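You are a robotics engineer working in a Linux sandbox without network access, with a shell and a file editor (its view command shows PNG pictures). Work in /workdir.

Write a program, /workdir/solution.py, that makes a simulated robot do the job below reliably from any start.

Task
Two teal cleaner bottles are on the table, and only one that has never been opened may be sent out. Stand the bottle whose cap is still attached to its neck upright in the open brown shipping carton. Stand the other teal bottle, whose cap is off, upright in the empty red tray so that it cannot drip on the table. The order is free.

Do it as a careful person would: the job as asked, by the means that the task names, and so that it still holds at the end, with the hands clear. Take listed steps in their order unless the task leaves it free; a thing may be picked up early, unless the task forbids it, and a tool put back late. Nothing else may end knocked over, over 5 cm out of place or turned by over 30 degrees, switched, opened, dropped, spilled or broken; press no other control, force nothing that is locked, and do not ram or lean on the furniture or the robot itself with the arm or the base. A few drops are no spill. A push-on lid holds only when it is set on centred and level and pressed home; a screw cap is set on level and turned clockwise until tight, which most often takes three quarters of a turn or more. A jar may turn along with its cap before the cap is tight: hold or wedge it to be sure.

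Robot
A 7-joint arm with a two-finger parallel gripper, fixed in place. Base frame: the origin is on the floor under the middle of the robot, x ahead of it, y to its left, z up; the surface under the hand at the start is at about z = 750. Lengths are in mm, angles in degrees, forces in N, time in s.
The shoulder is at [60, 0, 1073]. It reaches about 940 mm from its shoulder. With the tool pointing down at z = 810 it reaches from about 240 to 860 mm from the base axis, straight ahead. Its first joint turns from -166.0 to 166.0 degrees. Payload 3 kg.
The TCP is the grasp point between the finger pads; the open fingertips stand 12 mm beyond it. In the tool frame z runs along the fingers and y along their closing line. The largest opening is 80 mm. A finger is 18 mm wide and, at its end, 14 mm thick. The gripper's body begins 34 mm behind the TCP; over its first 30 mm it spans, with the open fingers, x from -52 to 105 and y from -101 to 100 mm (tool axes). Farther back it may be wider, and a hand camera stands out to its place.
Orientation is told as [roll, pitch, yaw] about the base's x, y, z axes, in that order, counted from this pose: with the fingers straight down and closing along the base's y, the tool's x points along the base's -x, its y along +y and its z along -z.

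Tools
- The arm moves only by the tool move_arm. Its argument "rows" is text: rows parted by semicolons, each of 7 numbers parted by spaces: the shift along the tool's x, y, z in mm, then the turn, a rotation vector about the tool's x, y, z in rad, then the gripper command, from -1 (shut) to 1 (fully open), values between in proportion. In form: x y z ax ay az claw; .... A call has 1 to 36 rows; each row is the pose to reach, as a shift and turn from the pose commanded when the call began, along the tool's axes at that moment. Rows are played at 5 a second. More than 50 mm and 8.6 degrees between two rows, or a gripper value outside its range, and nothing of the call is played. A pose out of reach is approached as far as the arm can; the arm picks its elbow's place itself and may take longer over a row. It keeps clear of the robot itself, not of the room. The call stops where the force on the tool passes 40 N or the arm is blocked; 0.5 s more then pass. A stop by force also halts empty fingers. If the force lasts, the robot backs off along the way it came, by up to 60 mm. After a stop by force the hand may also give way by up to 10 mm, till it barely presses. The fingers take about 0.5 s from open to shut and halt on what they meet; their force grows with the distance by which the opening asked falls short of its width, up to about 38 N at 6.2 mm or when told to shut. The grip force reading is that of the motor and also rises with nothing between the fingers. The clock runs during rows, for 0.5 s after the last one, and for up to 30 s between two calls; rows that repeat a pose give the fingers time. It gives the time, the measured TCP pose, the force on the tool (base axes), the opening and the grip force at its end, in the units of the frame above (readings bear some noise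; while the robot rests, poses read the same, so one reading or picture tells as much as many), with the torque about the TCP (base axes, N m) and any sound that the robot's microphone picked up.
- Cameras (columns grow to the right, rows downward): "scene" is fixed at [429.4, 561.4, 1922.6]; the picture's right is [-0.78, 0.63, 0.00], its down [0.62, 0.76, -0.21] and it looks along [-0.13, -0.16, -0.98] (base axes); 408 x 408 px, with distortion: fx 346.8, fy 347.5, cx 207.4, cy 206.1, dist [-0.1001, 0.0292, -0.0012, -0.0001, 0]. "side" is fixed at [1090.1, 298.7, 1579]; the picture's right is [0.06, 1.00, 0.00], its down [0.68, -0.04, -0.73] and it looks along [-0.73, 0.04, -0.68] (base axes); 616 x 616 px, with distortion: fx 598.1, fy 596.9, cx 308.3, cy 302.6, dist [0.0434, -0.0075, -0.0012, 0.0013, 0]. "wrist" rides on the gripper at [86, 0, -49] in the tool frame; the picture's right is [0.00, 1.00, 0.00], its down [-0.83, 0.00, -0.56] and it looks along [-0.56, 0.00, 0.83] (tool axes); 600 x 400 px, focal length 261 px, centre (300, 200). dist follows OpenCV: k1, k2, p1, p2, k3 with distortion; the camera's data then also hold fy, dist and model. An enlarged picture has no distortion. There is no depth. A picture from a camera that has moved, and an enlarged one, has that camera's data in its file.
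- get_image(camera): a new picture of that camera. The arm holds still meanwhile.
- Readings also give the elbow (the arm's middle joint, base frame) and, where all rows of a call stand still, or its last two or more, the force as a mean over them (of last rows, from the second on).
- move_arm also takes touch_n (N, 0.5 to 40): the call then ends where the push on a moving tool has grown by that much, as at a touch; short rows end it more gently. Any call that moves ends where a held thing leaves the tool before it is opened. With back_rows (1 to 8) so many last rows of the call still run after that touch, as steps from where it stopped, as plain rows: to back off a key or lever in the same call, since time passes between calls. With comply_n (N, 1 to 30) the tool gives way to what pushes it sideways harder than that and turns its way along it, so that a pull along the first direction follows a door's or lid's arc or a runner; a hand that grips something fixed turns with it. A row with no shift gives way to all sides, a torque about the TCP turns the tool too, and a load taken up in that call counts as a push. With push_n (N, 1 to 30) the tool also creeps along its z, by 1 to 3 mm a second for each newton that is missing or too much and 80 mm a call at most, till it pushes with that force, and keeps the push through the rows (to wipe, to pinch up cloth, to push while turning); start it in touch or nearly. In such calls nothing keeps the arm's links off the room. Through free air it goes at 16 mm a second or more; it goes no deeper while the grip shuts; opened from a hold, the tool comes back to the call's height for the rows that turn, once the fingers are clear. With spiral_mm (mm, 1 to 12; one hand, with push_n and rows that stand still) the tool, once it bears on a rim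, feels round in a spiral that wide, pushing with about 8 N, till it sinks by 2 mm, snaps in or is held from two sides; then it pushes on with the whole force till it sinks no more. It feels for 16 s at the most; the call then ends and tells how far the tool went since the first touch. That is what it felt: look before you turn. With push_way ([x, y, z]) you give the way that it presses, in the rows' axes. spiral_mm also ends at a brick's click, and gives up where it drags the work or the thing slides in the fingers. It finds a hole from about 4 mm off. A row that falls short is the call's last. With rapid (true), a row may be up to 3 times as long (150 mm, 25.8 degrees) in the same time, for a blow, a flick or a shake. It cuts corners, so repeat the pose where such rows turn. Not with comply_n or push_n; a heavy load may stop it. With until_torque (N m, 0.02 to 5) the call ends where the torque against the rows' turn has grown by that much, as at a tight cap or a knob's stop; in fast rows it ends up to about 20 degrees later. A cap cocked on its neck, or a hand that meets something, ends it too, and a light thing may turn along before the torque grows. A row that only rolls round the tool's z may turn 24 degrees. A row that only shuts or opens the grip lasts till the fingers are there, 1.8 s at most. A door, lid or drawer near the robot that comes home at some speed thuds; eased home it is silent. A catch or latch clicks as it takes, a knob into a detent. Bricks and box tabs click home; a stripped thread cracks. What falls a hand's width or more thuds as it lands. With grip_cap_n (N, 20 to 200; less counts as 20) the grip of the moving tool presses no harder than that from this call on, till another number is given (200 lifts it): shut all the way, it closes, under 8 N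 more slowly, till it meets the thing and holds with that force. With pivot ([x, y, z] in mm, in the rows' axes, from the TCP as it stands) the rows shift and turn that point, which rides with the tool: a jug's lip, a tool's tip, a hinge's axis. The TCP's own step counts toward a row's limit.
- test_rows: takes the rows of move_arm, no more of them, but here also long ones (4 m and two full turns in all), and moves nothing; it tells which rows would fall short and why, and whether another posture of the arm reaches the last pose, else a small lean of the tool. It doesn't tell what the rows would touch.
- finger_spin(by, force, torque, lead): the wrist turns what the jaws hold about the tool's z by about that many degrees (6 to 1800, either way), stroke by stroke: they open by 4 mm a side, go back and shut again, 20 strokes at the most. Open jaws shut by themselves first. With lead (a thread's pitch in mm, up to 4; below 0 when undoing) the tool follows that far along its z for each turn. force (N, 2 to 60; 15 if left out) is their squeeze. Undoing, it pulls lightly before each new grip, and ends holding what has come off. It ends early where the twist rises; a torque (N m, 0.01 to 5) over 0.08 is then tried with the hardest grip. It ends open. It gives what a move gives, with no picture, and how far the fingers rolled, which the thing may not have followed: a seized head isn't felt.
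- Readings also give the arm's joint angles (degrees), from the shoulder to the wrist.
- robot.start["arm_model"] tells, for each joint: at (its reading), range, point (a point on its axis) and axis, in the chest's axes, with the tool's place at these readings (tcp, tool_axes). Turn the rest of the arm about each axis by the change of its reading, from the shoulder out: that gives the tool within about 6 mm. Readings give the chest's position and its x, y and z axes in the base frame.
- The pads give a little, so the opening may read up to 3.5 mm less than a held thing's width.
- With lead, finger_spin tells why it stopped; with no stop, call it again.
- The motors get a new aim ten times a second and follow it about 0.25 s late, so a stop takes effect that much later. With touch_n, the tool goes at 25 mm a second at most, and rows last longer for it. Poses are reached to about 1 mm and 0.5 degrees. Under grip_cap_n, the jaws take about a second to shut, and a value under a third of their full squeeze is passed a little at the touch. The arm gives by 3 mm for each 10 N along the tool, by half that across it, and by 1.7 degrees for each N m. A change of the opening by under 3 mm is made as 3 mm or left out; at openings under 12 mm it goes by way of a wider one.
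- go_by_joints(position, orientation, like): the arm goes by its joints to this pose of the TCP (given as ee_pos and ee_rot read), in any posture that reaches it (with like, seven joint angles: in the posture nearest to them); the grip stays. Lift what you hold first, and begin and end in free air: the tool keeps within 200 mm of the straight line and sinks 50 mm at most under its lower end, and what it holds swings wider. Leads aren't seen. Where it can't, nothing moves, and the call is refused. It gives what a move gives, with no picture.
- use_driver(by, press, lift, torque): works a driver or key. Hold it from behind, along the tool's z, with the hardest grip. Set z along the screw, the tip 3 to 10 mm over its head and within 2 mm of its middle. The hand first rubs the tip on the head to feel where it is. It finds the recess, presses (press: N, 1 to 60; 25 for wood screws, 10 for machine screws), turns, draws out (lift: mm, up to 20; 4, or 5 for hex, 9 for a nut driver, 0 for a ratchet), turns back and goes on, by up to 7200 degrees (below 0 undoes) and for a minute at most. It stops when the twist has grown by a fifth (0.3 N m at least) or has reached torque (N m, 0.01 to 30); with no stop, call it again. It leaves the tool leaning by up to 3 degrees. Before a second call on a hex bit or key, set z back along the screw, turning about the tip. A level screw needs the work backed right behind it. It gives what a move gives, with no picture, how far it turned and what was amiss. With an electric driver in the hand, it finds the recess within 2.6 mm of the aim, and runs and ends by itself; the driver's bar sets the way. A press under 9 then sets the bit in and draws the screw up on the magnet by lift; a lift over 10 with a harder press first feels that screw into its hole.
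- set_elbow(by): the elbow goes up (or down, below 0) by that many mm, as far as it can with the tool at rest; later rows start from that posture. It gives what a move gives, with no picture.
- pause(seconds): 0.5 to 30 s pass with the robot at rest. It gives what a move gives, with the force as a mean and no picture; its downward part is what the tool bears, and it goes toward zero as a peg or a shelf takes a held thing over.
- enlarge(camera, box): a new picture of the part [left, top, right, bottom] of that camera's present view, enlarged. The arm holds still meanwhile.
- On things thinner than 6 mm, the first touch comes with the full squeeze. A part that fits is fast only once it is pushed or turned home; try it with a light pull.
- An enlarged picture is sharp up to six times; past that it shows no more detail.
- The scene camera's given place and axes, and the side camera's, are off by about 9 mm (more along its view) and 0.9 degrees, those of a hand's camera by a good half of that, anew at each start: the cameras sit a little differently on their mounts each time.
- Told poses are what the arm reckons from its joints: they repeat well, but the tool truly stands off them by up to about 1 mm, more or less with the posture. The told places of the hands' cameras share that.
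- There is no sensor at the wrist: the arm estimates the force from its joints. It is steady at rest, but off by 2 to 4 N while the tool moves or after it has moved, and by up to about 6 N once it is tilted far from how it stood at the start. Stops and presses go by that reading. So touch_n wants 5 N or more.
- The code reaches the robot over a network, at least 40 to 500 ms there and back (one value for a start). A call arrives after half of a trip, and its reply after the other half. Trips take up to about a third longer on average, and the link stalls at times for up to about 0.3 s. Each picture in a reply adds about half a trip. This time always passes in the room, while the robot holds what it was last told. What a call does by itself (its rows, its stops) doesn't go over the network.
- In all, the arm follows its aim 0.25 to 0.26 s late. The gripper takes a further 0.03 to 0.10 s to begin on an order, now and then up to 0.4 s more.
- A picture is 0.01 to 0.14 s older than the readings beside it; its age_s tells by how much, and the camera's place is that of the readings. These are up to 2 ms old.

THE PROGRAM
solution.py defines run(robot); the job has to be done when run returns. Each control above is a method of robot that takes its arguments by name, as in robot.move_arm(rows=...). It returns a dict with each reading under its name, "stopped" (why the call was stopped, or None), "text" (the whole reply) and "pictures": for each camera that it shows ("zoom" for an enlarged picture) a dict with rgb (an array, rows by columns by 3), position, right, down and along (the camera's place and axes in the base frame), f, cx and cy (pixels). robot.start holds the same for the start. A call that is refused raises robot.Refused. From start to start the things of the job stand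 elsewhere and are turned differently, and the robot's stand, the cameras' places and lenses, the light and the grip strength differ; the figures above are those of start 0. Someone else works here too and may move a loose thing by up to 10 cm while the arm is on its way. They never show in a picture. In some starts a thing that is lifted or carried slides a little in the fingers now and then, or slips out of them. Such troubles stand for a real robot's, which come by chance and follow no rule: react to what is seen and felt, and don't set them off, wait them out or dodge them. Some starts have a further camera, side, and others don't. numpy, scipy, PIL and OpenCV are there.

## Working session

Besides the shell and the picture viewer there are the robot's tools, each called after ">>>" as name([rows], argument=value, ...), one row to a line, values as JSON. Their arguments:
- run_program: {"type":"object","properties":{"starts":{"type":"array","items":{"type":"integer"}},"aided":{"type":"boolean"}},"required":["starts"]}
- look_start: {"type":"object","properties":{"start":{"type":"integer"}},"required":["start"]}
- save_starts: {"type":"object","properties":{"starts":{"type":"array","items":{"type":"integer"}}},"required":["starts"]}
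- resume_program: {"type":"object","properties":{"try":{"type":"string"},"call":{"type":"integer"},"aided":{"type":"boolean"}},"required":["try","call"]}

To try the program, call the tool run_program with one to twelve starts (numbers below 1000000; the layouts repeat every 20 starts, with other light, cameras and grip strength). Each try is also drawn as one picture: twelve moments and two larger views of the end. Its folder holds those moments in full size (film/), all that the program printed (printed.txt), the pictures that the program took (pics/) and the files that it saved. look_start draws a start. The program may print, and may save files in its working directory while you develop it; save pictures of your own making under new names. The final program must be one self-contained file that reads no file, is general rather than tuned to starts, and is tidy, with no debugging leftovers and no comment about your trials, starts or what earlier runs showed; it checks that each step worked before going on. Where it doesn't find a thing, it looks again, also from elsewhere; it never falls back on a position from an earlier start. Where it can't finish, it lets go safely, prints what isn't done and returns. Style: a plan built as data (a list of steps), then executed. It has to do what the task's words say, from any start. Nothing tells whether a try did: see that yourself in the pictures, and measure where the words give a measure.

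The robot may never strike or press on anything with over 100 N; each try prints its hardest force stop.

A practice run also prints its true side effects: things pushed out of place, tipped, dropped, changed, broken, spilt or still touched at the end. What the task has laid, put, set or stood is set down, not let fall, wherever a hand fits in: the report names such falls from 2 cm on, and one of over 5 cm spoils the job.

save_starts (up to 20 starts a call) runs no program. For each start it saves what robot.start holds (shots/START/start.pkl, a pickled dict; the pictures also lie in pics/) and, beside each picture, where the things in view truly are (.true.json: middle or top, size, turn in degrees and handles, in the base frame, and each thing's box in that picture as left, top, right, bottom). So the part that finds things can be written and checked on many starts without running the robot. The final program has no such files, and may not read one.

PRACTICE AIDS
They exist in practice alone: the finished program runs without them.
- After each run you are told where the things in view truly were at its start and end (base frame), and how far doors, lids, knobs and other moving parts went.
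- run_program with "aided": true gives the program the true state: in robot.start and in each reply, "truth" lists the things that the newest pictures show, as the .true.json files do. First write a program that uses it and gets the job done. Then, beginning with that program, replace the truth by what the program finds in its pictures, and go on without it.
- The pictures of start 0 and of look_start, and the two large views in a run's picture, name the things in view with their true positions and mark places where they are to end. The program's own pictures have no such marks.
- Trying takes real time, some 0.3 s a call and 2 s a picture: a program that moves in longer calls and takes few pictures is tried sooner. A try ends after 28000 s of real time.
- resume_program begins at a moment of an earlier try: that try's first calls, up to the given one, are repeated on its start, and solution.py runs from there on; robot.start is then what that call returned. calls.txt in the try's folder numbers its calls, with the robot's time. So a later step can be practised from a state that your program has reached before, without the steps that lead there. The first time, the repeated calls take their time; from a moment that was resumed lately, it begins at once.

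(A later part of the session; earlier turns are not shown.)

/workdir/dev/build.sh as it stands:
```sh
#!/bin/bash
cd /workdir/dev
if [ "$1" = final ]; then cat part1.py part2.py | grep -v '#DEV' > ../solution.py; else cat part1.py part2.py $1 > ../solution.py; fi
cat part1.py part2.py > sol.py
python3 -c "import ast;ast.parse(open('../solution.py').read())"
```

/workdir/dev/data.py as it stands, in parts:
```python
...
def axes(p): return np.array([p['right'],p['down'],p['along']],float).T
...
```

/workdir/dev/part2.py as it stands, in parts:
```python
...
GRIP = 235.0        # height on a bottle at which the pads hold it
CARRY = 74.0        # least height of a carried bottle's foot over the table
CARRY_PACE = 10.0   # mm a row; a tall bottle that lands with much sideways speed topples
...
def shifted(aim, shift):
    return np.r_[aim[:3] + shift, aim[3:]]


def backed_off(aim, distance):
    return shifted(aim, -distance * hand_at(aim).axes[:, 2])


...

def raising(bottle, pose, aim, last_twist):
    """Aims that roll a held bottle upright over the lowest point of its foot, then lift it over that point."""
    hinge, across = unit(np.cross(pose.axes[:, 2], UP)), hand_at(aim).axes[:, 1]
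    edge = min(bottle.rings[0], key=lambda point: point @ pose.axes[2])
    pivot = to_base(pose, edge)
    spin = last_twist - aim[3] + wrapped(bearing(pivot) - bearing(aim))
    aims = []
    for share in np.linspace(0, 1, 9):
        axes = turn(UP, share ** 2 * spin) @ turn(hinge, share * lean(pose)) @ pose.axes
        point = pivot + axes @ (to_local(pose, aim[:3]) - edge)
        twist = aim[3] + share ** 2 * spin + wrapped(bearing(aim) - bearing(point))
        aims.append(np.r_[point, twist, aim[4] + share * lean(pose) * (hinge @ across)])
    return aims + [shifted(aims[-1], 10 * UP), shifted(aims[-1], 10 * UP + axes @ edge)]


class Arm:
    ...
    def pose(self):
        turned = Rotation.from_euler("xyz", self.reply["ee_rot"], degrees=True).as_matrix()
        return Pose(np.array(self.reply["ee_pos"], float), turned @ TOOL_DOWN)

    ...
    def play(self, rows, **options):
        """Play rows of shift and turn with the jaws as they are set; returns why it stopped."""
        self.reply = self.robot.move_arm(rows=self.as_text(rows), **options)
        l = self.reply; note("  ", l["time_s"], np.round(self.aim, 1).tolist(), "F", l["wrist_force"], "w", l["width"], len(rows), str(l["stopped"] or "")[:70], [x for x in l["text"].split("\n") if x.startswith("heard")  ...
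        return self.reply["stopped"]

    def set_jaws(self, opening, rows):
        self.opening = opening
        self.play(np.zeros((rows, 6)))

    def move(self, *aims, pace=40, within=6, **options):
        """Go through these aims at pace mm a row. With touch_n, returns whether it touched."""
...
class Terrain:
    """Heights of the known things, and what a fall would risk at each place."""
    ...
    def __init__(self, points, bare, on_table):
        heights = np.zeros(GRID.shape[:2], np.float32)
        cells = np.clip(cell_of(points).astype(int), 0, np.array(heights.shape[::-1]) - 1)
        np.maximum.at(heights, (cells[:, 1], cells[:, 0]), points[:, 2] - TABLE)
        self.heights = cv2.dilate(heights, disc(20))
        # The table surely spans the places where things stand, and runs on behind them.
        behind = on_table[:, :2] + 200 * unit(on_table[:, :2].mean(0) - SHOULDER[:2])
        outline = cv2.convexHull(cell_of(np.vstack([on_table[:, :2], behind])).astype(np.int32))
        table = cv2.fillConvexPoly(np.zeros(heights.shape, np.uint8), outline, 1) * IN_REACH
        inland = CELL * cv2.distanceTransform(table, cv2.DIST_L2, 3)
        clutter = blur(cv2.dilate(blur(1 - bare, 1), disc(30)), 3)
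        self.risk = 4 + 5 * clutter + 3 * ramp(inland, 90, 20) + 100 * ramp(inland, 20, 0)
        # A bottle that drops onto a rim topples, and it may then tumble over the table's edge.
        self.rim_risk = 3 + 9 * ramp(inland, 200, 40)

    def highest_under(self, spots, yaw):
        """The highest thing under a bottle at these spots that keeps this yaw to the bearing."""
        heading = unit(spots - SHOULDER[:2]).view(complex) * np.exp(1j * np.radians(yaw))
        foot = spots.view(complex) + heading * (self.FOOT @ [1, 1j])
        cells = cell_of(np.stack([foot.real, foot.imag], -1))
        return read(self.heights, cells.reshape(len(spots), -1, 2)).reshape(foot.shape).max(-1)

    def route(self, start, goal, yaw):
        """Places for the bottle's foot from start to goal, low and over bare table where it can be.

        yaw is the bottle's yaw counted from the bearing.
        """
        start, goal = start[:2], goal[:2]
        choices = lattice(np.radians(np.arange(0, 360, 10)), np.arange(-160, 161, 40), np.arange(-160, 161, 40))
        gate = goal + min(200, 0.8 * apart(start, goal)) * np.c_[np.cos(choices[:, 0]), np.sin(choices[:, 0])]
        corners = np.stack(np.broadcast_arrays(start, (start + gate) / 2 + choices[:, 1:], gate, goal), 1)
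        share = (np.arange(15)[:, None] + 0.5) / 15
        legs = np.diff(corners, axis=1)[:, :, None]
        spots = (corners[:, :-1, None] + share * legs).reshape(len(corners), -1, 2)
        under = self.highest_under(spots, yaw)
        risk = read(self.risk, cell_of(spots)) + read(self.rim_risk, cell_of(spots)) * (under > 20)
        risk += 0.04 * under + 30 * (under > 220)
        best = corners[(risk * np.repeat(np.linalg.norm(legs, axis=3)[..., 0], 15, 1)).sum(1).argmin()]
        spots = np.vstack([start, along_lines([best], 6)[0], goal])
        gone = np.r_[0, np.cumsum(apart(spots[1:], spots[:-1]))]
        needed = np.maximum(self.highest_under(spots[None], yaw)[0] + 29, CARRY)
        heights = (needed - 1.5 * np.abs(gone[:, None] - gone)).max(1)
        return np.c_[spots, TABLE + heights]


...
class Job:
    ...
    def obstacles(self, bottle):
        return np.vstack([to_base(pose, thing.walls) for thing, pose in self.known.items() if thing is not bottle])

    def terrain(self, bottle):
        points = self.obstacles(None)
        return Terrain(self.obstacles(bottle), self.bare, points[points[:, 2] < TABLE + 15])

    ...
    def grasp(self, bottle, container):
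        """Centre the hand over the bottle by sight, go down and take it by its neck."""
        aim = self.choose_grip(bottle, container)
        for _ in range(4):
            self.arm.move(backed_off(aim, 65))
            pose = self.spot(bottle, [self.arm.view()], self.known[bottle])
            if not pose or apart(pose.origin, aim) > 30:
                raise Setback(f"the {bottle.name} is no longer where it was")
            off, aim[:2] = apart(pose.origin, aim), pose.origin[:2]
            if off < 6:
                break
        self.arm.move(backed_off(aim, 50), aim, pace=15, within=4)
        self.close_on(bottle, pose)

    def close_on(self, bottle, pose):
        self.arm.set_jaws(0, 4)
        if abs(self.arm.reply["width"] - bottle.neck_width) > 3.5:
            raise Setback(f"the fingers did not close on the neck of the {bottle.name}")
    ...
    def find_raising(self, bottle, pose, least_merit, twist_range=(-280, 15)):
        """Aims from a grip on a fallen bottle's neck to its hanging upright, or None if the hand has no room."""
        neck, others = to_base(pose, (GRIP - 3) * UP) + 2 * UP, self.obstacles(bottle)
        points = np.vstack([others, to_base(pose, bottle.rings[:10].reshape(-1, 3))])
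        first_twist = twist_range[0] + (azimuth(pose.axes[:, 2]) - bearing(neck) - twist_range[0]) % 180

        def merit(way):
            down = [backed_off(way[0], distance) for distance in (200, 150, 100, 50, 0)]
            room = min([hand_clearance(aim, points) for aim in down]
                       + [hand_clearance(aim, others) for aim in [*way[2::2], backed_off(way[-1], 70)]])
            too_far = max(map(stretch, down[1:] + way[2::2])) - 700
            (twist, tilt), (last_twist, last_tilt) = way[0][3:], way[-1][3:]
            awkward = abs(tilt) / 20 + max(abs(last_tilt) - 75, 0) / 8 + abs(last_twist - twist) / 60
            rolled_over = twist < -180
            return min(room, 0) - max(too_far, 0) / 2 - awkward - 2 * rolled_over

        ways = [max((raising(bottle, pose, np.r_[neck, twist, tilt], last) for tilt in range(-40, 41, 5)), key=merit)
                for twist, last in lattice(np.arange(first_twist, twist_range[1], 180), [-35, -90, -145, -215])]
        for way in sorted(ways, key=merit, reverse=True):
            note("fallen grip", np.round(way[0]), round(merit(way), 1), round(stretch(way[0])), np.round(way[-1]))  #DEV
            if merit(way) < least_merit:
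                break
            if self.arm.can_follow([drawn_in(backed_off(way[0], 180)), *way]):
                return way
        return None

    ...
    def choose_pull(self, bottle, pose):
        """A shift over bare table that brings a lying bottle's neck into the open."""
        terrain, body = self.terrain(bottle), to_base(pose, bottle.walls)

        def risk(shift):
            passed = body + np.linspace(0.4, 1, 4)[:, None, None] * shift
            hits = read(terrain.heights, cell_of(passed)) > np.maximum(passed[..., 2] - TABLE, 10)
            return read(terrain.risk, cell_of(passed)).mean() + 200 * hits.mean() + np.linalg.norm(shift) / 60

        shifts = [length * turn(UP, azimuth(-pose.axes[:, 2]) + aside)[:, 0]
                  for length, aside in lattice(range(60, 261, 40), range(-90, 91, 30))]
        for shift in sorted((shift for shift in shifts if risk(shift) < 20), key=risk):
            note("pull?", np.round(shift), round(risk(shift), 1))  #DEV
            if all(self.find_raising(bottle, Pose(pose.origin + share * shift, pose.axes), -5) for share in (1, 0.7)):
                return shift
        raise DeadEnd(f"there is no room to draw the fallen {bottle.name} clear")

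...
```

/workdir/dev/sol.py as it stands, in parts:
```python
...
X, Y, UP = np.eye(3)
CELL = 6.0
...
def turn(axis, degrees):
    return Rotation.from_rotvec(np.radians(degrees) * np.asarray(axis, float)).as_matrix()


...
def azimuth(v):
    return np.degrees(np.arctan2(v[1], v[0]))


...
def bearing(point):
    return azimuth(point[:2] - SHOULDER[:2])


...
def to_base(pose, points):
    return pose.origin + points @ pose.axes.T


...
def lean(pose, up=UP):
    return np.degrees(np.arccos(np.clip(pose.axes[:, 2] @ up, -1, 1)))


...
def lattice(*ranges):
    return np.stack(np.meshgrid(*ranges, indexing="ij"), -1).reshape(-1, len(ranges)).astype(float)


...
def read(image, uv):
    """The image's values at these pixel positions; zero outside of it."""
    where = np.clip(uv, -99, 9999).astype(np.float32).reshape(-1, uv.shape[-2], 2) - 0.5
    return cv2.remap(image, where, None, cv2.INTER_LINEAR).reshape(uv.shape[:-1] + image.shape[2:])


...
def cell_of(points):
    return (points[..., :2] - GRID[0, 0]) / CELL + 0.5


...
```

```bash
cd /workdir/dev; cp part2_v96.py part2.py; cp final_v96.py ../solution.py; python3 - <<'EOF'
def sub(f,a,b):
    s=open(f).read(); assert s.count(a)==1,(f,a,s.count(a)); open(f,'w').write(s.replace(a,b))
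f='part2.py'
# the table is only known from things that stand; keep a signed distance from its edge
sub(f,'''        inland = CELL * cv2.distanceTransform(table, cv2.DIST_L2, 3)
''','''        inside, outside = (cv2.distanceTransform(part, cv2.DIST_L2, 3) for part in (table, 1 - table))
        self.inland = inland = CELL * (inside - outside)
''')
sub(f,'''        points = self.obstacles(None)
        return Terrain(''','''        points = np.vstack([to_base(pose, thing.walls) for thing, pose in self.known.items() if lean(pose) < 8])
        return Terrain(''')
# where to stand a raised bottle
sub(f,'''def raising(bottle, pose, aim, last_twist):
    """Aims that roll a held bottle upright over the lowest point of its foot, then lift it over that point."""''',
'''def raising(bottle, pose, aim, last_twist, shift):
    """Aims that roll a held bottle upright over the lowest point of its foot, then lift it by a shift past that."""''')
sub(f,'shifted(aims[-1], 10 * UP + axes @ edge)]','shifted(aims[-1], 10 * UP + axes @ edge + shift)]')
sub(f,'''    def route(self, start, goal, yaw):
''','''    def way_inland(self, pose):
        """A shift from a fallen bottle's foot, along the strip that it lies on, to well inside the table's edge."""
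        shifts = np.outer(np.arange(0, 141, 20), pose.axes[:, 2] * [1, 1, 0])
        spots = (pose.origin + shifts)[None, :, :2]
        under = self.highest_under(spots, azimuth(pose.axes[:, 0]) - bearing(pose.origin))[0]
        blocked = np.maximum.accumulate(under) > under[0]
        return shifts[(np.minimum(read(self.inland, cell_of(spots))[0], 70) - 1000 * blocked).argmax()]

    def route(self, start, goal, yaw):
''')
sub(f,'''        first_twist = twist_range[0] + (azimuth(pose.axes[:, 2]) - bearing(neck) - twist_range[0]) % 180
''','''        first_twist = twist_range[0] + (azimuth(pose.axes[:, 2]) - bearing(neck) - twist_range[0]) % 180
        shift = self.terrain(bottle).way_inland(pose)
''')
sub(f,'''        ways = [max((raising(bottle, pose, np.r_[neck, twist, tilt], last) for tilt in range(-40, 41, 5)), key=merit)
''','''        tilts = range(-40, 41, 5)
        ways = [max((raising(bottle, pose, np.r_[neck, twist, tilt], last, shift) for tilt in tilts), key=merit)
''')
# never pull a bottle to the edge
sub(f,'''        shifts = [length * turn(UP, azimuth(-pose.axes[:, 2]) + aside)[:, 0]
                  for length, aside in lattice(range(60, 261, 40), range(-90, 91, 30))]
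        for shift in sorted((shift for shift in shifts if risk(shift) < 20), key=risk):
''','''        def margin(shift):
            return read(terrain.inland, cell_of(body + shift)).min()

        shifts = [length * turn(UP, azimuth(-pose.axes[:, 2]) + aside)[:, 0]
                  for length, aside in lattice(range(60, 261, 40), range(-90, 91, 30))]
        safe = [shift for shift in shifts if risk(shift) < 20 and margin(shift) >= min(margin(0), 0)]
        for shift in sorted(safe, key=risk):
''')
EOF
cat part1.py part2.py > sol.py; grep -n "obstacles(None)" sol.py; awk 'length>120 && !/#DEV/' sol.py; sed -n 205,250p part2.py; grep -n "" ../runs/097_start79/calls.txt | sed -n 14,22p; for r in 093_start1035 064_start21 075_start21 077_start3 078_start12 082_start53; do echo "== $r"; cat ../runs/$r/printed.txt | head -5; done
```

```text
        """The highest thing under a bottle at these spots that keeps this yaw to the bearing."""
        heading = unit(spots - SHOULDER[:2]).view(complex) * np.exp(1j * np.radians(yaw))
        foot = spots.view(complex) + heading * (self.FOOT @ [1, 1j])
        cells = cell_of(np.stack([foot.real, foot.imag], -1))
        return read(self.heights, cells.reshape(len(spots), -1, 2)).reshape(foot.shape).max(-1)

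    def way_inland(self, pose):
        """A shift from a fallen bottle's foot, along the strip that it lies on, to well inside the table's edge."""
        shifts = np.outer(np.arange(0, 141, 20), pose.axes[:, 2] * [1, 1, 0])
        spots = (pose.origin + shifts)[None, :, :2]
        under = self.highest_under(spots, azimuth(pose.axes[:, 0]) - bearing(pose.origin))[0]
        blocked = np.maximum.accumulate(under) > under[0]
        return shifts[(np.minimum(read(self.inland, cell_of(spots))[0], 70) - 1000 * blocked).argmax()]

    def route(self, start, goal, yaw):
        """Places for the bottle's foot from start to goal, low and over bare table where it can be.

        yaw is the bottle's yaw counted from the bearing.
        """
        start, goal = start[:2], goal[:2]
        choices = lattice(np.radians(np.arange(0, 360, 10)), np.arange(-160, 161, 40), np.arange(-160, 161, 40))
        gate = goal + min(200, 0.8 * apart(start, goal)) * np.c_[np.cos(choices[:, 0]), np.sin(choices[:, 0])]
        corners = np.stack(np.broadcast_arrays(start, (start + gate) / 2 + choices[:, 1:], gate, goal), 1)
        share = (np.arange(15)[:, None] + 0.5) / 15
        legs = np.diff(corners, axis=1)[:, :, None]
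        spots = (corners[:, :-1, None] + share * legs).reshape(len(corners), -1, 2)
        under = self.highest_under(spots, yaw)
        risk = read(self.risk, cell_of(spots)) + read(self.rim_risk, cell_of(spots)) * (under > 20)
        risk += 0.04 * under + 30 * (under > 220)
        best = corners[(risk * np.repeat(np.linalg.norm(legs, axis=3)[..., 0], 15, 1)).sum(1).argmin()]
        spots = np.vstack([start, along_lines([best], 6)[0], goal])
        gone = np.r_[0, np.cumsum(apart(spots[1:], spots[:-1]))]
        needed = np.maximum(self.highest_under(spots[None], yaw)[0] + 29, CARRY)
        heights = (needed - 1.5 * np.abs(gone[:, None] - gone)).max(1)
        return np.c_[spots, TABLE + heights]


# ---------------------------------------------------------------- the steps

def other_than(bottle):
    return OPEN if bottle is CAPPED else CAPPED


class Job:
    """What is known about the table, and the steps that a plan is made of."""

14:14 29.2 s get_image
15:15 31.1 s move_arm
16:16 32.7 s move_arm
17:17 35.2 s move_arm
18:18 37.2 s move_arm
19:19 39.0 s move_arm
20:20 40.4 s move_arm
21:21 43.0 s move_arm
22:22 43.1 s get_image
== 093_start1035
carry: the bottle slipped out of the fingers
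locate: the capped bottle has fallen over
grasp_fallen: the neck of the fallen capped bottle cannot be reached
pull_clear: there is no room to draw the fallen capped bottle clear
lift: the bottle slipped out of the fingers
== 064_start21
locate: the open bottle has fallen over
grasp_fallen: the fingers did not close on the neck of the open bottle
locate: the open bottle has fallen over
stand_up: the bottle slipped out of the fingers
locate: the open bottle has fallen over
== 075_start21
locate: the open bottle has fallen over
Both bottles stand where they belong.
== 077_start3
locate: the capped bottle has fallen over
stand_up: the bottle slipped out of the fingers
locate: the capped bottle has fallen over
stand_up: the bottle slipped out of the fingers
locate: the capped bottle has fallen over
== 078_start12
locate: the open bottle has fallen over
stand_up: the bottle slipped out of the fingers
locate: the open bottle has fallen over
grasp_fallen: the arm fell short of its aim
locate: the open bottle has fallen over
== 082_start53
lift: the bottle slipped out of the fingers
locate: the open bottle has fallen over
grasp_fallen: the neck of the fallen open bottle cannot be reached
locate: the open bottle has fallen over
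Both bottles stand where they belong.
```

```bash
cd /workdir/dev; ./build.sh; cp part2.py part2_edge.py; for r in 096_start97 093_start1035 075_start21; do echo $r; head -3 ../runs/$r/calls.txt; done; grep -n "left the tool" ../runs/093_start1035/log.txt | head -1 | cut -c1-40; awk '$2>37 && $2<46' ../runs/093_start1035/calls.txt; sed -n 38,43p ../runs/096_start97/calls.txt; head -12 ../runs/075_start21/log.txt | cut -c1-100; wc -l ../runs/075_start21/calls.txt
```

```text
096_start97
1 7.9 s move_arm
2 9.8 s move_arm
3 9.9 s get_image
093_start1035
1 8.0 s move_arm
2 10.1 s move_arm
3 10.4 s get_image
075_start21
1 1.5 s move_arm
2 7.3 s move_arm
3 10.9 s move_arm
44:   38.8 [498.6, 456.4, 1059.9, -14.7,
18 38.8 s move_arm
19 40.9 s move_arm
20 42.8 s move_arm
21 44.3 s move_arm
38 64.1 s get_image
39 65.4 s move_arm
40 67.4 s move_arm
41 69.1 s move_arm
42 70.5 s move_arm
43 72.5 s move_arm
== survey []
   295.0 [555.7, 431.0, 1130.1, -15.3, 0.2] F [2.5, 2.0, -0.3] w 79.6 4  
   297.5 [271.0, 474.2, 1250.4, -14.9, 33.8] F [1.3, -0.9, 0.1] w 79.6 9  
   299.6 [453.4, 341.7, 1249.6, -14.9, 34.1] F [1.5, 1.7, 0.3] w 79.6 7  
   301.7 [559.9, 144.3, 1250.0, -14.8, 33.8] F [0.1, 1.9, 0.7] w 79.6 7  
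mount [ 4.25    2.125  -4.25    0.0375] 0.80421764
capped bottle [557.6 428.8 750. ] -141 0.0 match 1.16 cap 0.94
capped bottle [557.6 428.8 750. ] -141 0.0 match 1.16 cap 0.94
capped bottle [318.  459.2 750. ] -40 0.0 match 0.55 cap 9.00
capped bottle [301.6 477.2 750. ] 128 0.0 match 0.44 cap 9.00
capped bottle [526.4 402.  750. ] 128 0.0 match 0.32 cap 9.00
open bottle [557.6 429.6 750. ] 39 0.0 match 0.76 cap 9.00
299 ../runs/075_start21/calls.txt
```

>>> resume_program(try="097_start79", call=46)

```text
start 79: the program ran to its end; ended at 330 s after 134 calls; force stops 0; side effects: floor cleaner/cap was pushed out of place; till roll was pushed out of place; picture: runs/098_start79/film.png
truly, at the start (base frame, mm): cleaner bottle middle [374.0, 431.0, 874.0], turned 165.0 degrees; shipping carton top [614.0, 193.0, 752.0], turned -31.0 degrees; cleaner bottle middle [405.0, 542.0, 874.0], turned -52.0 degrees; outgoing post tray top [35.0, 766.0, 752.0], turned -118.0 degrees; lid middle [374.0, 431.0, 989.0], turned 165.0 degrees; outgoing post tray middle [35.0, 766.0, 775.0], turned 152.0 degrees
truly, at the end (base frame, mm): cleaner bottle middle [615.0, 192.0, 877.0], turned 138.0 degrees; shipping carton top [614.0, 193.0, 752.0], turned -31.0 degrees; cleaner bottle middle [39.0, 767.0, 878.0], turned -28.0 degrees; outgoing post tray top [35.0, 766.0, 752.0], turned -118.0 degrees; lid middle [615.0, 192.0, 992.0], turned 138.0 degrees; shipping carton front flap middle [560.0, 101.0, 891.0], turned to 115.0 degrees (shut 0.0, open 130.0); shipping carton back flap middle [669.0, 285.0, 891.0], turned to 115.0 degrees (shut 0.0, open 130.0); shipping carton middle [614.0, 193.0, 800.0], turned -31.0 degrees
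truly, parts that move: shipping carton back flap turns from 0 (shut) to 130 (open) degrees: 115 at the start, 115 to 115 on the way, 115 at the end; shipping carton front flap turns from 0 (shut) to 130 (open) degrees: 115 at the start, 115 to 115 on the way, 115 at the end; heavy stapler lever turns from 0 (shut) to 32 (open) degrees: -0 at the start, -0 to -0 on the way, -0 at the end; label printer print key slides from 0 (shut) to 3 (open) mm: -0 at the start, -0 to -0 on the way, -0 at the end; postal scale tare key slides from 0 (shut) to 3 (open) mm: -0 at the start, -0 to -0 on the way, -0 at the end; adding machine zero key slides from 0 (shut) to 3 (open) mm: -0 at the start, -0 to -0 on the way, -0 at the end; adding machine total key slides from 0 (shut) to 3 (open) mm: -0 at the start, -0 to -0 on the way, -0 at the end; hole punch lever turns from 0 (shut) to 34 (open) degrees: -0 at the start, -0 to -0 on the way, -0 at the end
locate: the capped bottle has fallen over
locate: the open bottle has fallen over
grasp_fallen: the neck of the fallen open bottle cannot be reached
locate: the open bottle has fallen over
Both bottles stand where they belong.
```

```bash
cd /workdir; ls runs/097_start79/pics | grep wrist.png | head -14 | tr '\n' ' '; python3 -c "
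import cv2,numpy as np,glob
fs=sorted(glob.glob('runs/097_start79/pics/*_wrist.png'))
pick=[fs[5],fs[8]]
ims=[cv2.putText(cv2.imread(f),f[-13:-10],(5,25),0,0.8,(0,0,255),2) for f in pick]
cv2.imwrite('view/m79.png',np.hstack(ims))"; grep -E "^(!!|==|fallen grip|press|pull)" runs/098_start79/log.txt | cut -c1-110 | head -50
```

```text
000_wrist.png 005_wrist.png 007_wrist.png 010_wrist.png 013_wrist.png 015_wrist.png 017_wrist.png 028_wrist.png 030_wrist.png 033_wrist.png 035_wrist.png 037_wrist.png 058_wrist.png 060_wrist.png == survey []
== locate ['capped bottle', 'brown carton']
!! the capped bottle has fallen over
== grasp_fallen ['capped bottle', 'brown carton']
fallen grip [ 268.  638.  786. -180.   15.] -1.4 643 [ 229.  489.  994. -143.  -74.]
fallen grip [ 268.  640.  787. -180.   15.] -1.4 645 [ 222.  494.  994. -143.  -74.]
fallen grip [ 266.  642.  787. -180.   15.] -3.4 645 [ 226.  493.  994. -143.  -74.]
== stand_up ['capped bottle', 'brown carton']
== let_go ['capped bottle', 'brown carton']
== locate ['capped bottle', 'brown carton']
== grasp ['capped bottle', 'brown carton']
== lift ['capped bottle', 'brown carton']
== carry ['capped bottle', 'brown carton']
== set_down ['capped bottle', 'brown carton']
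== let_go ['capped bottle', 'brown carton']
== confirm ['capped bottle', 'brown carton']
== locate ['open bottle', 'red tray']
!! the open bottle has fallen over
== grasp_fallen ['open bottle', 'red tray']
fallen grip [587. 681. 802.  -9.  25.] -13.9 705 [434. 508. 994. -38. 110.]
!! the neck of the fallen open bottle cannot be reached
== pull_clear ['open bottle', 'red tray']
pull? [-72. -69.   0.] 8.0
fallen grip [515. 612. 802. -10.   0.] -1.8 677 [361. 439. 994. -39.  85.]
fallen grip [537. 632. 802.  -9.   5.] -2.6 690 [383. 460. 994. -39.  90.]
press [478. 576. 832. -15.   0.] 4.0
== locate ['open bottle', 'red tray']
!! the open bottle has fallen over
== grasp_fallen ['open bottle', 'red tray']
fallen grip [527. 623. 786. -10.   0.] -2.2 695 [352. 469. 994. -36.  89.]
fallen grip [527. 625. 784. -10.   0.] -2.3 697 [352. 471. 994. -36.  90.]
fallen grip [527. 625. 786. -10.   0.] -2.2 697 [352. 471. 994. -36.  89.]
== stand_up ['open bottle', 'red tray']
== let_go ['open bottle', 'red tray']
== locate ['open bottle', 'red tray']
== grasp ['open bottle', 'red tray']
== lift ['open bottle', 'red tray']
== carry ['open bottle', 'red tray']
== set_down ['open bottle', 'red tray']
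== let_go ['open bottle', 'red tray']
== confirm ['open bottle', 'red tray']
== confirm ['capped bottle', 'brown carton']
```

View /workdir/view/m79.png

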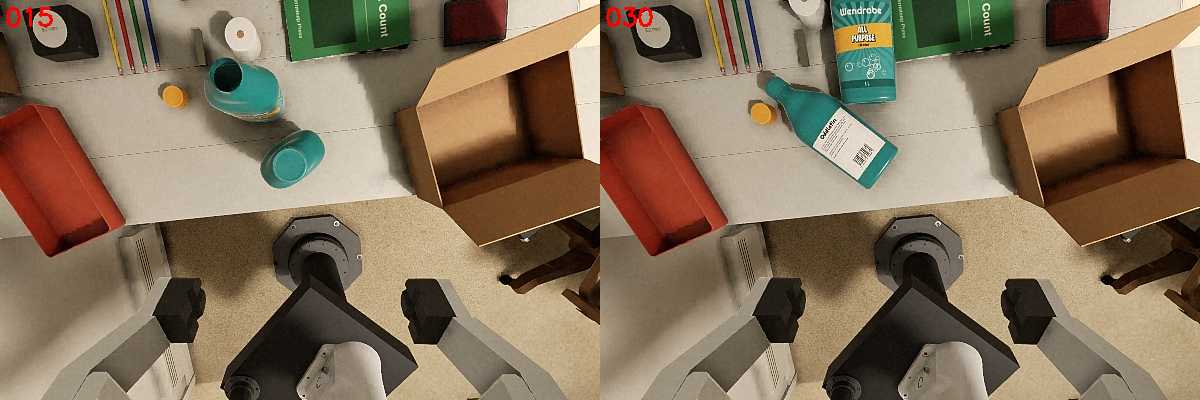

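>>> resume_program(try="094_start87", call=70)

```text
start 87: the program ran to its end; ended at 366 s after 115 calls; force stops 0; side effects: none; picture: runs/099_start87/film.png
truly, at the start (base frame, mm): cleaner bottle middle [441.0, 431.0, 874.0], turned 142.0 degrees; shipping carton top [605.0, 305.0, 752.0], turned 41.0 degrees; cleaner bottle middle [515.0, 506.0, 874.0], turned -33.0 degrees; outgoing post tray top [156.0, 689.0, 752.0], turned -39.0 degrees; lid middle [441.0, 431.0, 989.0], turned 142.0 degrees; shipping carton front flap middle [676.0, 225.0, 891.0], turned to 115.0 degrees (shut 0.0, open 130.0); shipping carton back flap middle [535.0, 386.0, 891.0], turned to 115.0 degrees (shut 0.0, open 130.0); shipping carton middle [605.0, 305.0, 800.0], turned 41.0 degrees
truly, at the end (base frame, mm): cleaner bottle middle [606.0, 305.0, 877.0], turned 123.0 degrees; cleaner bottle middle [133.0, 703.0, 878.0], turned 136.0 degrees; outgoing post tray top [132.0, 703.0, 752.0], turned -36.0 degrees; lid middle [606.0, 305.0, 992.0], turned 123.0 degrees; shipping carton back flap middle [537.0, 382.0, 892.0], turned to 110.5 degrees (shut 0.0, open 130.0); shipping carton front flap middle [676.0, 223.0, 891.0], turned to 114.9 degrees (shut 0.0, open 130.0); shipping carton middle [606.0, 304.0, 800.0], turned 41.0 degrees
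truly, parts that move: shipping carton front flap turns from 0 (shut) to 130 (open) degrees: 115 at the start, 114.9 to 115 on the way, 114.9 at the end; shipping carton back flap turns from 0 (shut) to 130 (open) degrees: 115 at the start, 110.5 to 115 on the way, 110.5 at the end; heavy stapler lever turns from 0 (shut) to 32 (open) degrees: -0 at the start, -0 to -0 on the way, -0 at the end; adding machine zero key slides from 0 (shut) to 3 (open) mm: -0 at the start, -0 to -0 on the way, -0 at the end; postal scale tare key slides from 0 (shut) to 3 (open) mm: -0 at the start, -0 to -0 on the way, -0 at the end
locate: the open bottle has fallen over
grasp_fallen: the neck of the fallen open bottle cannot be reached
locate: the open bottle has fallen over
Both bottles stand where they belong.
```

>>> resume_program(try="096_start97", call=42)

```text
start 97: the program ran to its end; ended at 306 s after 141 calls; force stops 0; side effects: floor cleaner/cap was pushed out of place; picture: runs/100_start97/film.png
truly, at the start (base frame, mm): cleaner bottle middle [479.0, 398.0, 874.0], turned 77.0 degrees; shipping carton top [637.0, 223.0, 752.0], turned 36.0 degrees; cleaner bottle middle [341.0, 594.0, 874.0], turned -147.0 degrees; outgoing post tray top [80.0, 834.0, 752.0], turned 157.0 degrees; lid middle [479.0, 398.0, 989.0], turned 77.0 degrees; shipping carton back flap middle [575.0, 309.0, 891.0], turned to 115.0 degrees (shut 0.0, open 130.0); shipping carton front flap middle [699.0, 136.0, 891.0], turned to 115.0 degrees (shut 0.0, open 130.0); shipping carton middle [637.0, 223.0, 800.0], turned 36.0 degrees
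truly, at the end (base frame, mm): cleaner bottle middle [642.0, 222.0, 877.0], turned 55.0 degrees; shipping carton top [637.0, 223.0, 752.0], turned 36.0 degrees; cleaner bottle middle [71.0, 842.0, 878.0], turned -140.0 degrees; outgoing post tray top [69.0, 839.0, 752.0], turned 157.0 degrees; lid middle [642.0, 222.0, 992.0], turned 55.0 degrees; shipping carton back flap middle [575.0, 309.0, 891.0], turned to 115.0 degrees (shut 0.0, open 130.0); shipping carton front flap middle [699.0, 136.0, 891.0], turned to 115.0 degrees (shut 0.0, open 130.0); shipping carton middle [637.0, 223.0, 800.0], turned 36.0 degrees
truly, parts that move: shipping carton back flap turns from 0 (shut) to 130 (open) degrees: 115 at the start, 115 to 115 on the way, 115 at the end; shipping carton front flap turns from 0 (shut) to 130 (open) degrees: 115 at the start, 115 to 115 on the way, 115 at the end; adding machine zero key slides from 0 (shut) to 3 (open) mm: -0 at the start, -0 to -0 on the way, -0 at the end; adding machine total key slides from 0 (shut) to 3 (open) mm: -0 at the start, -0 to -0 on the way, -0 at the end; heavy stapler lever turns from 0 (shut) to 32 (open) degrees: -0 at the start, -0 to -0 on the way, -0 at the end; postal scale tare key slides from 0 (shut) to 3 (open) mm: -0 at the start, -0 to -0 on the way, -0 at the end; label printer print key slides from 0 (shut) to 3 (open) mm: -0 at the start, -0 to -0 on the way, -0 at the end; postal scale power key slides from 0 (shut) to 3 (open) mm: -0 at the start, -0 to -0 on the way, -0 at the end
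locate: the open bottle has fallen over
grasp_fallen: the neck of the fallen open bottle cannot be reached
locate: the open bottle has fallen over
grasp_fallen: the neck of the fallen open bottle cannot be reached
locate: the open bottle has fallen over
Both bottles stand where they belong.
```

>>> resume_program(try="093_start1035", call=21)

```text
start 1035: the program ran to its end; ended at 275 s after 123 calls; force stops 0; side effects: none; picture: runs/101_start1035/film.png
truly, at the start (base frame, mm): cleaner bottle middle [409.0, 449.0, 874.0], turned 139.0 degrees; shipping carton top [684.0, 272.0, 752.0], turned 103.0 degrees; cleaner bottle middle [344.0, 587.0, 874.0], turned -20.0 degrees; outgoing post tray top [211.0, 751.0, 752.0], turned 138.0 degrees; lid middle [409.0, 449.0, 989.0], turned 139.0 degrees; shipping carton back flap middle [580.0, 249.0, 891.0], turned to 115.0 degrees (shut 0.0, open 130.0); lid middle [424.0, 707.0, 762.0], turned -135.0 degrees; outgoing post tray middle [211.0, 751.0, 775.0], turned 48.0 degrees
truly, at the end (base frame, mm): cleaner bottle middle [686.0, 274.0, 877.0], turned 73.0 degrees; shipping carton top [684.0, 272.0, 752.0], turned 103.0 degrees; cleaner bottle middle [211.0, 755.0, 878.0], turned -11.0 degrees; outgoing post tray top [211.0, 751.0, 752.0], turned 138.0 degrees; lid middle [686.0, 274.0, 992.0], turned 73.0 degrees; shipping carton back flap middle [580.0, 249.0, 891.0], turned to 115.0 degrees (shut 0.0, open 130.0); shipping carton front flap middle [788.0, 296.0, 891.0], turned to 115.0 degrees (shut 0.0, open 130.0); shipping carton middle [684.0, 272.0, 800.0], turned 103.0 degrees
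truly, parts that move: shipping carton back flap turns from 0 (shut) to 130 (open) degrees: 115 at the start, 115 to 115 on the way, 115 at the end; shipping carton front flap turns from 0 (shut) to 130 (open) degrees: 115 at the start, 115 to 115 on the way, 115 at the end; postal scale tare key slides from 0 (shut) to 3 (open) mm: -0 at the start, -0 to -0 on the way, -0 at the end; heavy stapler lever turns from 0 (shut) to 32 (open) degrees: -0 at the start, -0 to -0 on the way, -0 at the end; hole punch lever turns from 0 (shut) to 34 (open) degrees: -0 at the start, -0 to -0 on the way, -0 at the end; adding machine zero key slides from 0 (shut) to 3 (open) mm: -0 at the start, -0 to -0 on the way, -0 at the end; adding machine total key slides from 0 (shut) to 3 (open) mm: -0 at the start, -0 to -0 on the way, -0 at the end; adding machine one key slides from 0 (shut) to 3 (open) mm: -0 at the start, -0 to -0 on the way, -0 at the end
locate: the capped bottle has fallen over
grasp_fallen: the neck of the fallen capped bottle cannot be reached
pull_clear: there is no room to draw the fallen capped bottle clear
lift: the bottle slipped out of the fingers
confirm: the capped bottle has fallen over
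grasp_fallen: the neck of the fallen capped bottle cannot be reached
locate: the capped bottle has fallen over
Both bottles stand where they belong.
```

```bash
cd /workdir/dev; cmp part2.py part2_edge.py && python3 - <<'EOF'
def sub(f,a,b):
    s=open(f).read(); assert s.count(a)==1,(f,a,s.count(a)); open(f,'w').write(s.replace(a,b))
f='part2.py'
sub(f,'''    def set_jaws(self, opening, rows):
        self.opening = opening
        self.play(np.zeros((rows, 6)))
''','''    def set_jaws(self, opening, rows, **options):
        self.opening = opening
        self.play(np.zeros((rows, 6)), **options)
''')
sub(f,'''        self.arm.move(backed_off(aim, 50), aim, pace=15, within=4)
        self.close_on(bottle, pose)

    def close_on(self, bottle, pose):
        self.arm.set_jaws(0, 4)
''','''        self.arm.move(backed_off(aim, 50), aim, pace=15, within=4)
        self.close_on(bottle, pose, LIGHT_GRIP)

    def close_on(self, bottle, pose, force):
        self.arm.set_jaws(0, 8, grip_cap_n=force)
''')
sub(f,'''        self.close_on(bottle, pose)
        self.trail = way
''','''        self.close_on(bottle, pose, FULL_GRIP)
        self.trail = way
''')
sub(f,'''CARRY = 74.0 ''','''LIGHT_GRIP = 20     # N, for a bottle that hangs upright
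FULL_GRIP = 200     # N, for a bottle that is turned upright by its neck
CARRY = 74.0 ''')
EOF
./build.sh; diff part2_edge.py part2.py; grep -n -A12 "pull_clear" ../runs/101_start1035/log.txt | grep -E "pull|fallen grip|press|!!" | cut -c1-110 | head -30
```

```text
5a6,7
> LIGHT_GRIP = 20     # N, for a bottle that hangs upright
> FULL_GRIP = 200     # N, for a bottle that is turned upright by its neck
125c127
<     def set_jaws(self, opening, rows):
---
>     def set_jaws(self, opening, rows, **options):
127c129
<         self.play(np.zeros((rows, 6)))
---
>         self.play(np.zeros((rows, 6)), **options)
384c386
<         self.close_on(bottle, pose)
---
>         self.close_on(bottle, pose, LIGHT_GRIP)
386,387c388,389
<     def close_on(self, bottle, pose):
<         self.arm.set_jaws(0, 4)
---
>     def close_on(self, bottle, pose, force):
>         self.arm.set_jaws(0, 8, grip_cap_n=force)
618c620
<         self.close_on(bottle, pose)
---
>         self.close_on(bottle, pose, FULL_GRIP)
41:== pull_clear ['capped bottle', 'brown carton']
42-pull? [-54.  26.   0.] 7.1
43-fallen grip [ 685.  490.  787. -214.   -5.] -14.9 696 [ 453.  456.  994. -218.  -95.]
44-pull? [-90.  44.   0.] 7.4
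45-fallen grip [649. 507. 787. -37.   0.] -15.1 694 [417. 473. 994. -38.  90.]
46-pull? [-60.  -4.   0.] 7.4
47-fallen grip [679. 459. 787. -33.  10.] -17.5 660 [467. 427. 994. -38. 100.]
48-pull? [-100.   -7.    0.] 7.5
49-fallen grip [639. 456. 787. -34.  -5.] -9.3 668 [467. 426. 994. -39.  85.]
50-pull? [-33.  50.   0.] 7.7
51-fallen grip [705. 513. 787. -35.  15.] -20.0 702 [473. 479. 994. -38. 105.]
52-pull? [-4. 60.  0.] 8.2
53-fallen grip [735. 523. 787. -34.  30.] -39.4 703 [503. 489. 994. -38. 120.]
162:== pull_clear ['capped bottle', 'brown carton']
163-pull? [-54.  26.   0.] 7.1
164-fallen grip [ 684.  490.  788. -214.   -5.] -10.3 696 [ 452.  455.  994. -218.  -94.]
165-pull? [-60.  -4.   0.] 7.3
166-fallen grip [ 678.  459.  788. -213.    0.] -18.0 686 [ 466.  426.  994. -218.  -89.]
167-pull? [-90.  44.   0.] 7.4
168-fallen grip [648. 507. 788. -37.   0.] -1.8 693 [416. 472. 994. -38.  89.]
170-fallen grip [ 675.  494.  788. -215.    0.] -8.2 705 [ 443.  459.  994. -218.  -89.]
171-pull? [-100.   -7.    0.] 7.5
172-fallen grip [638. 456. 788. -34.  -5.] -8.8 668 [466. 426. 994. -39.  84.]
173-pull? [-34.  50.   0.] 7.7
174-fallen grip [704. 513. 788. -35.  15.] -7.1 702 [473. 478. 994. -38. 104.]
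```

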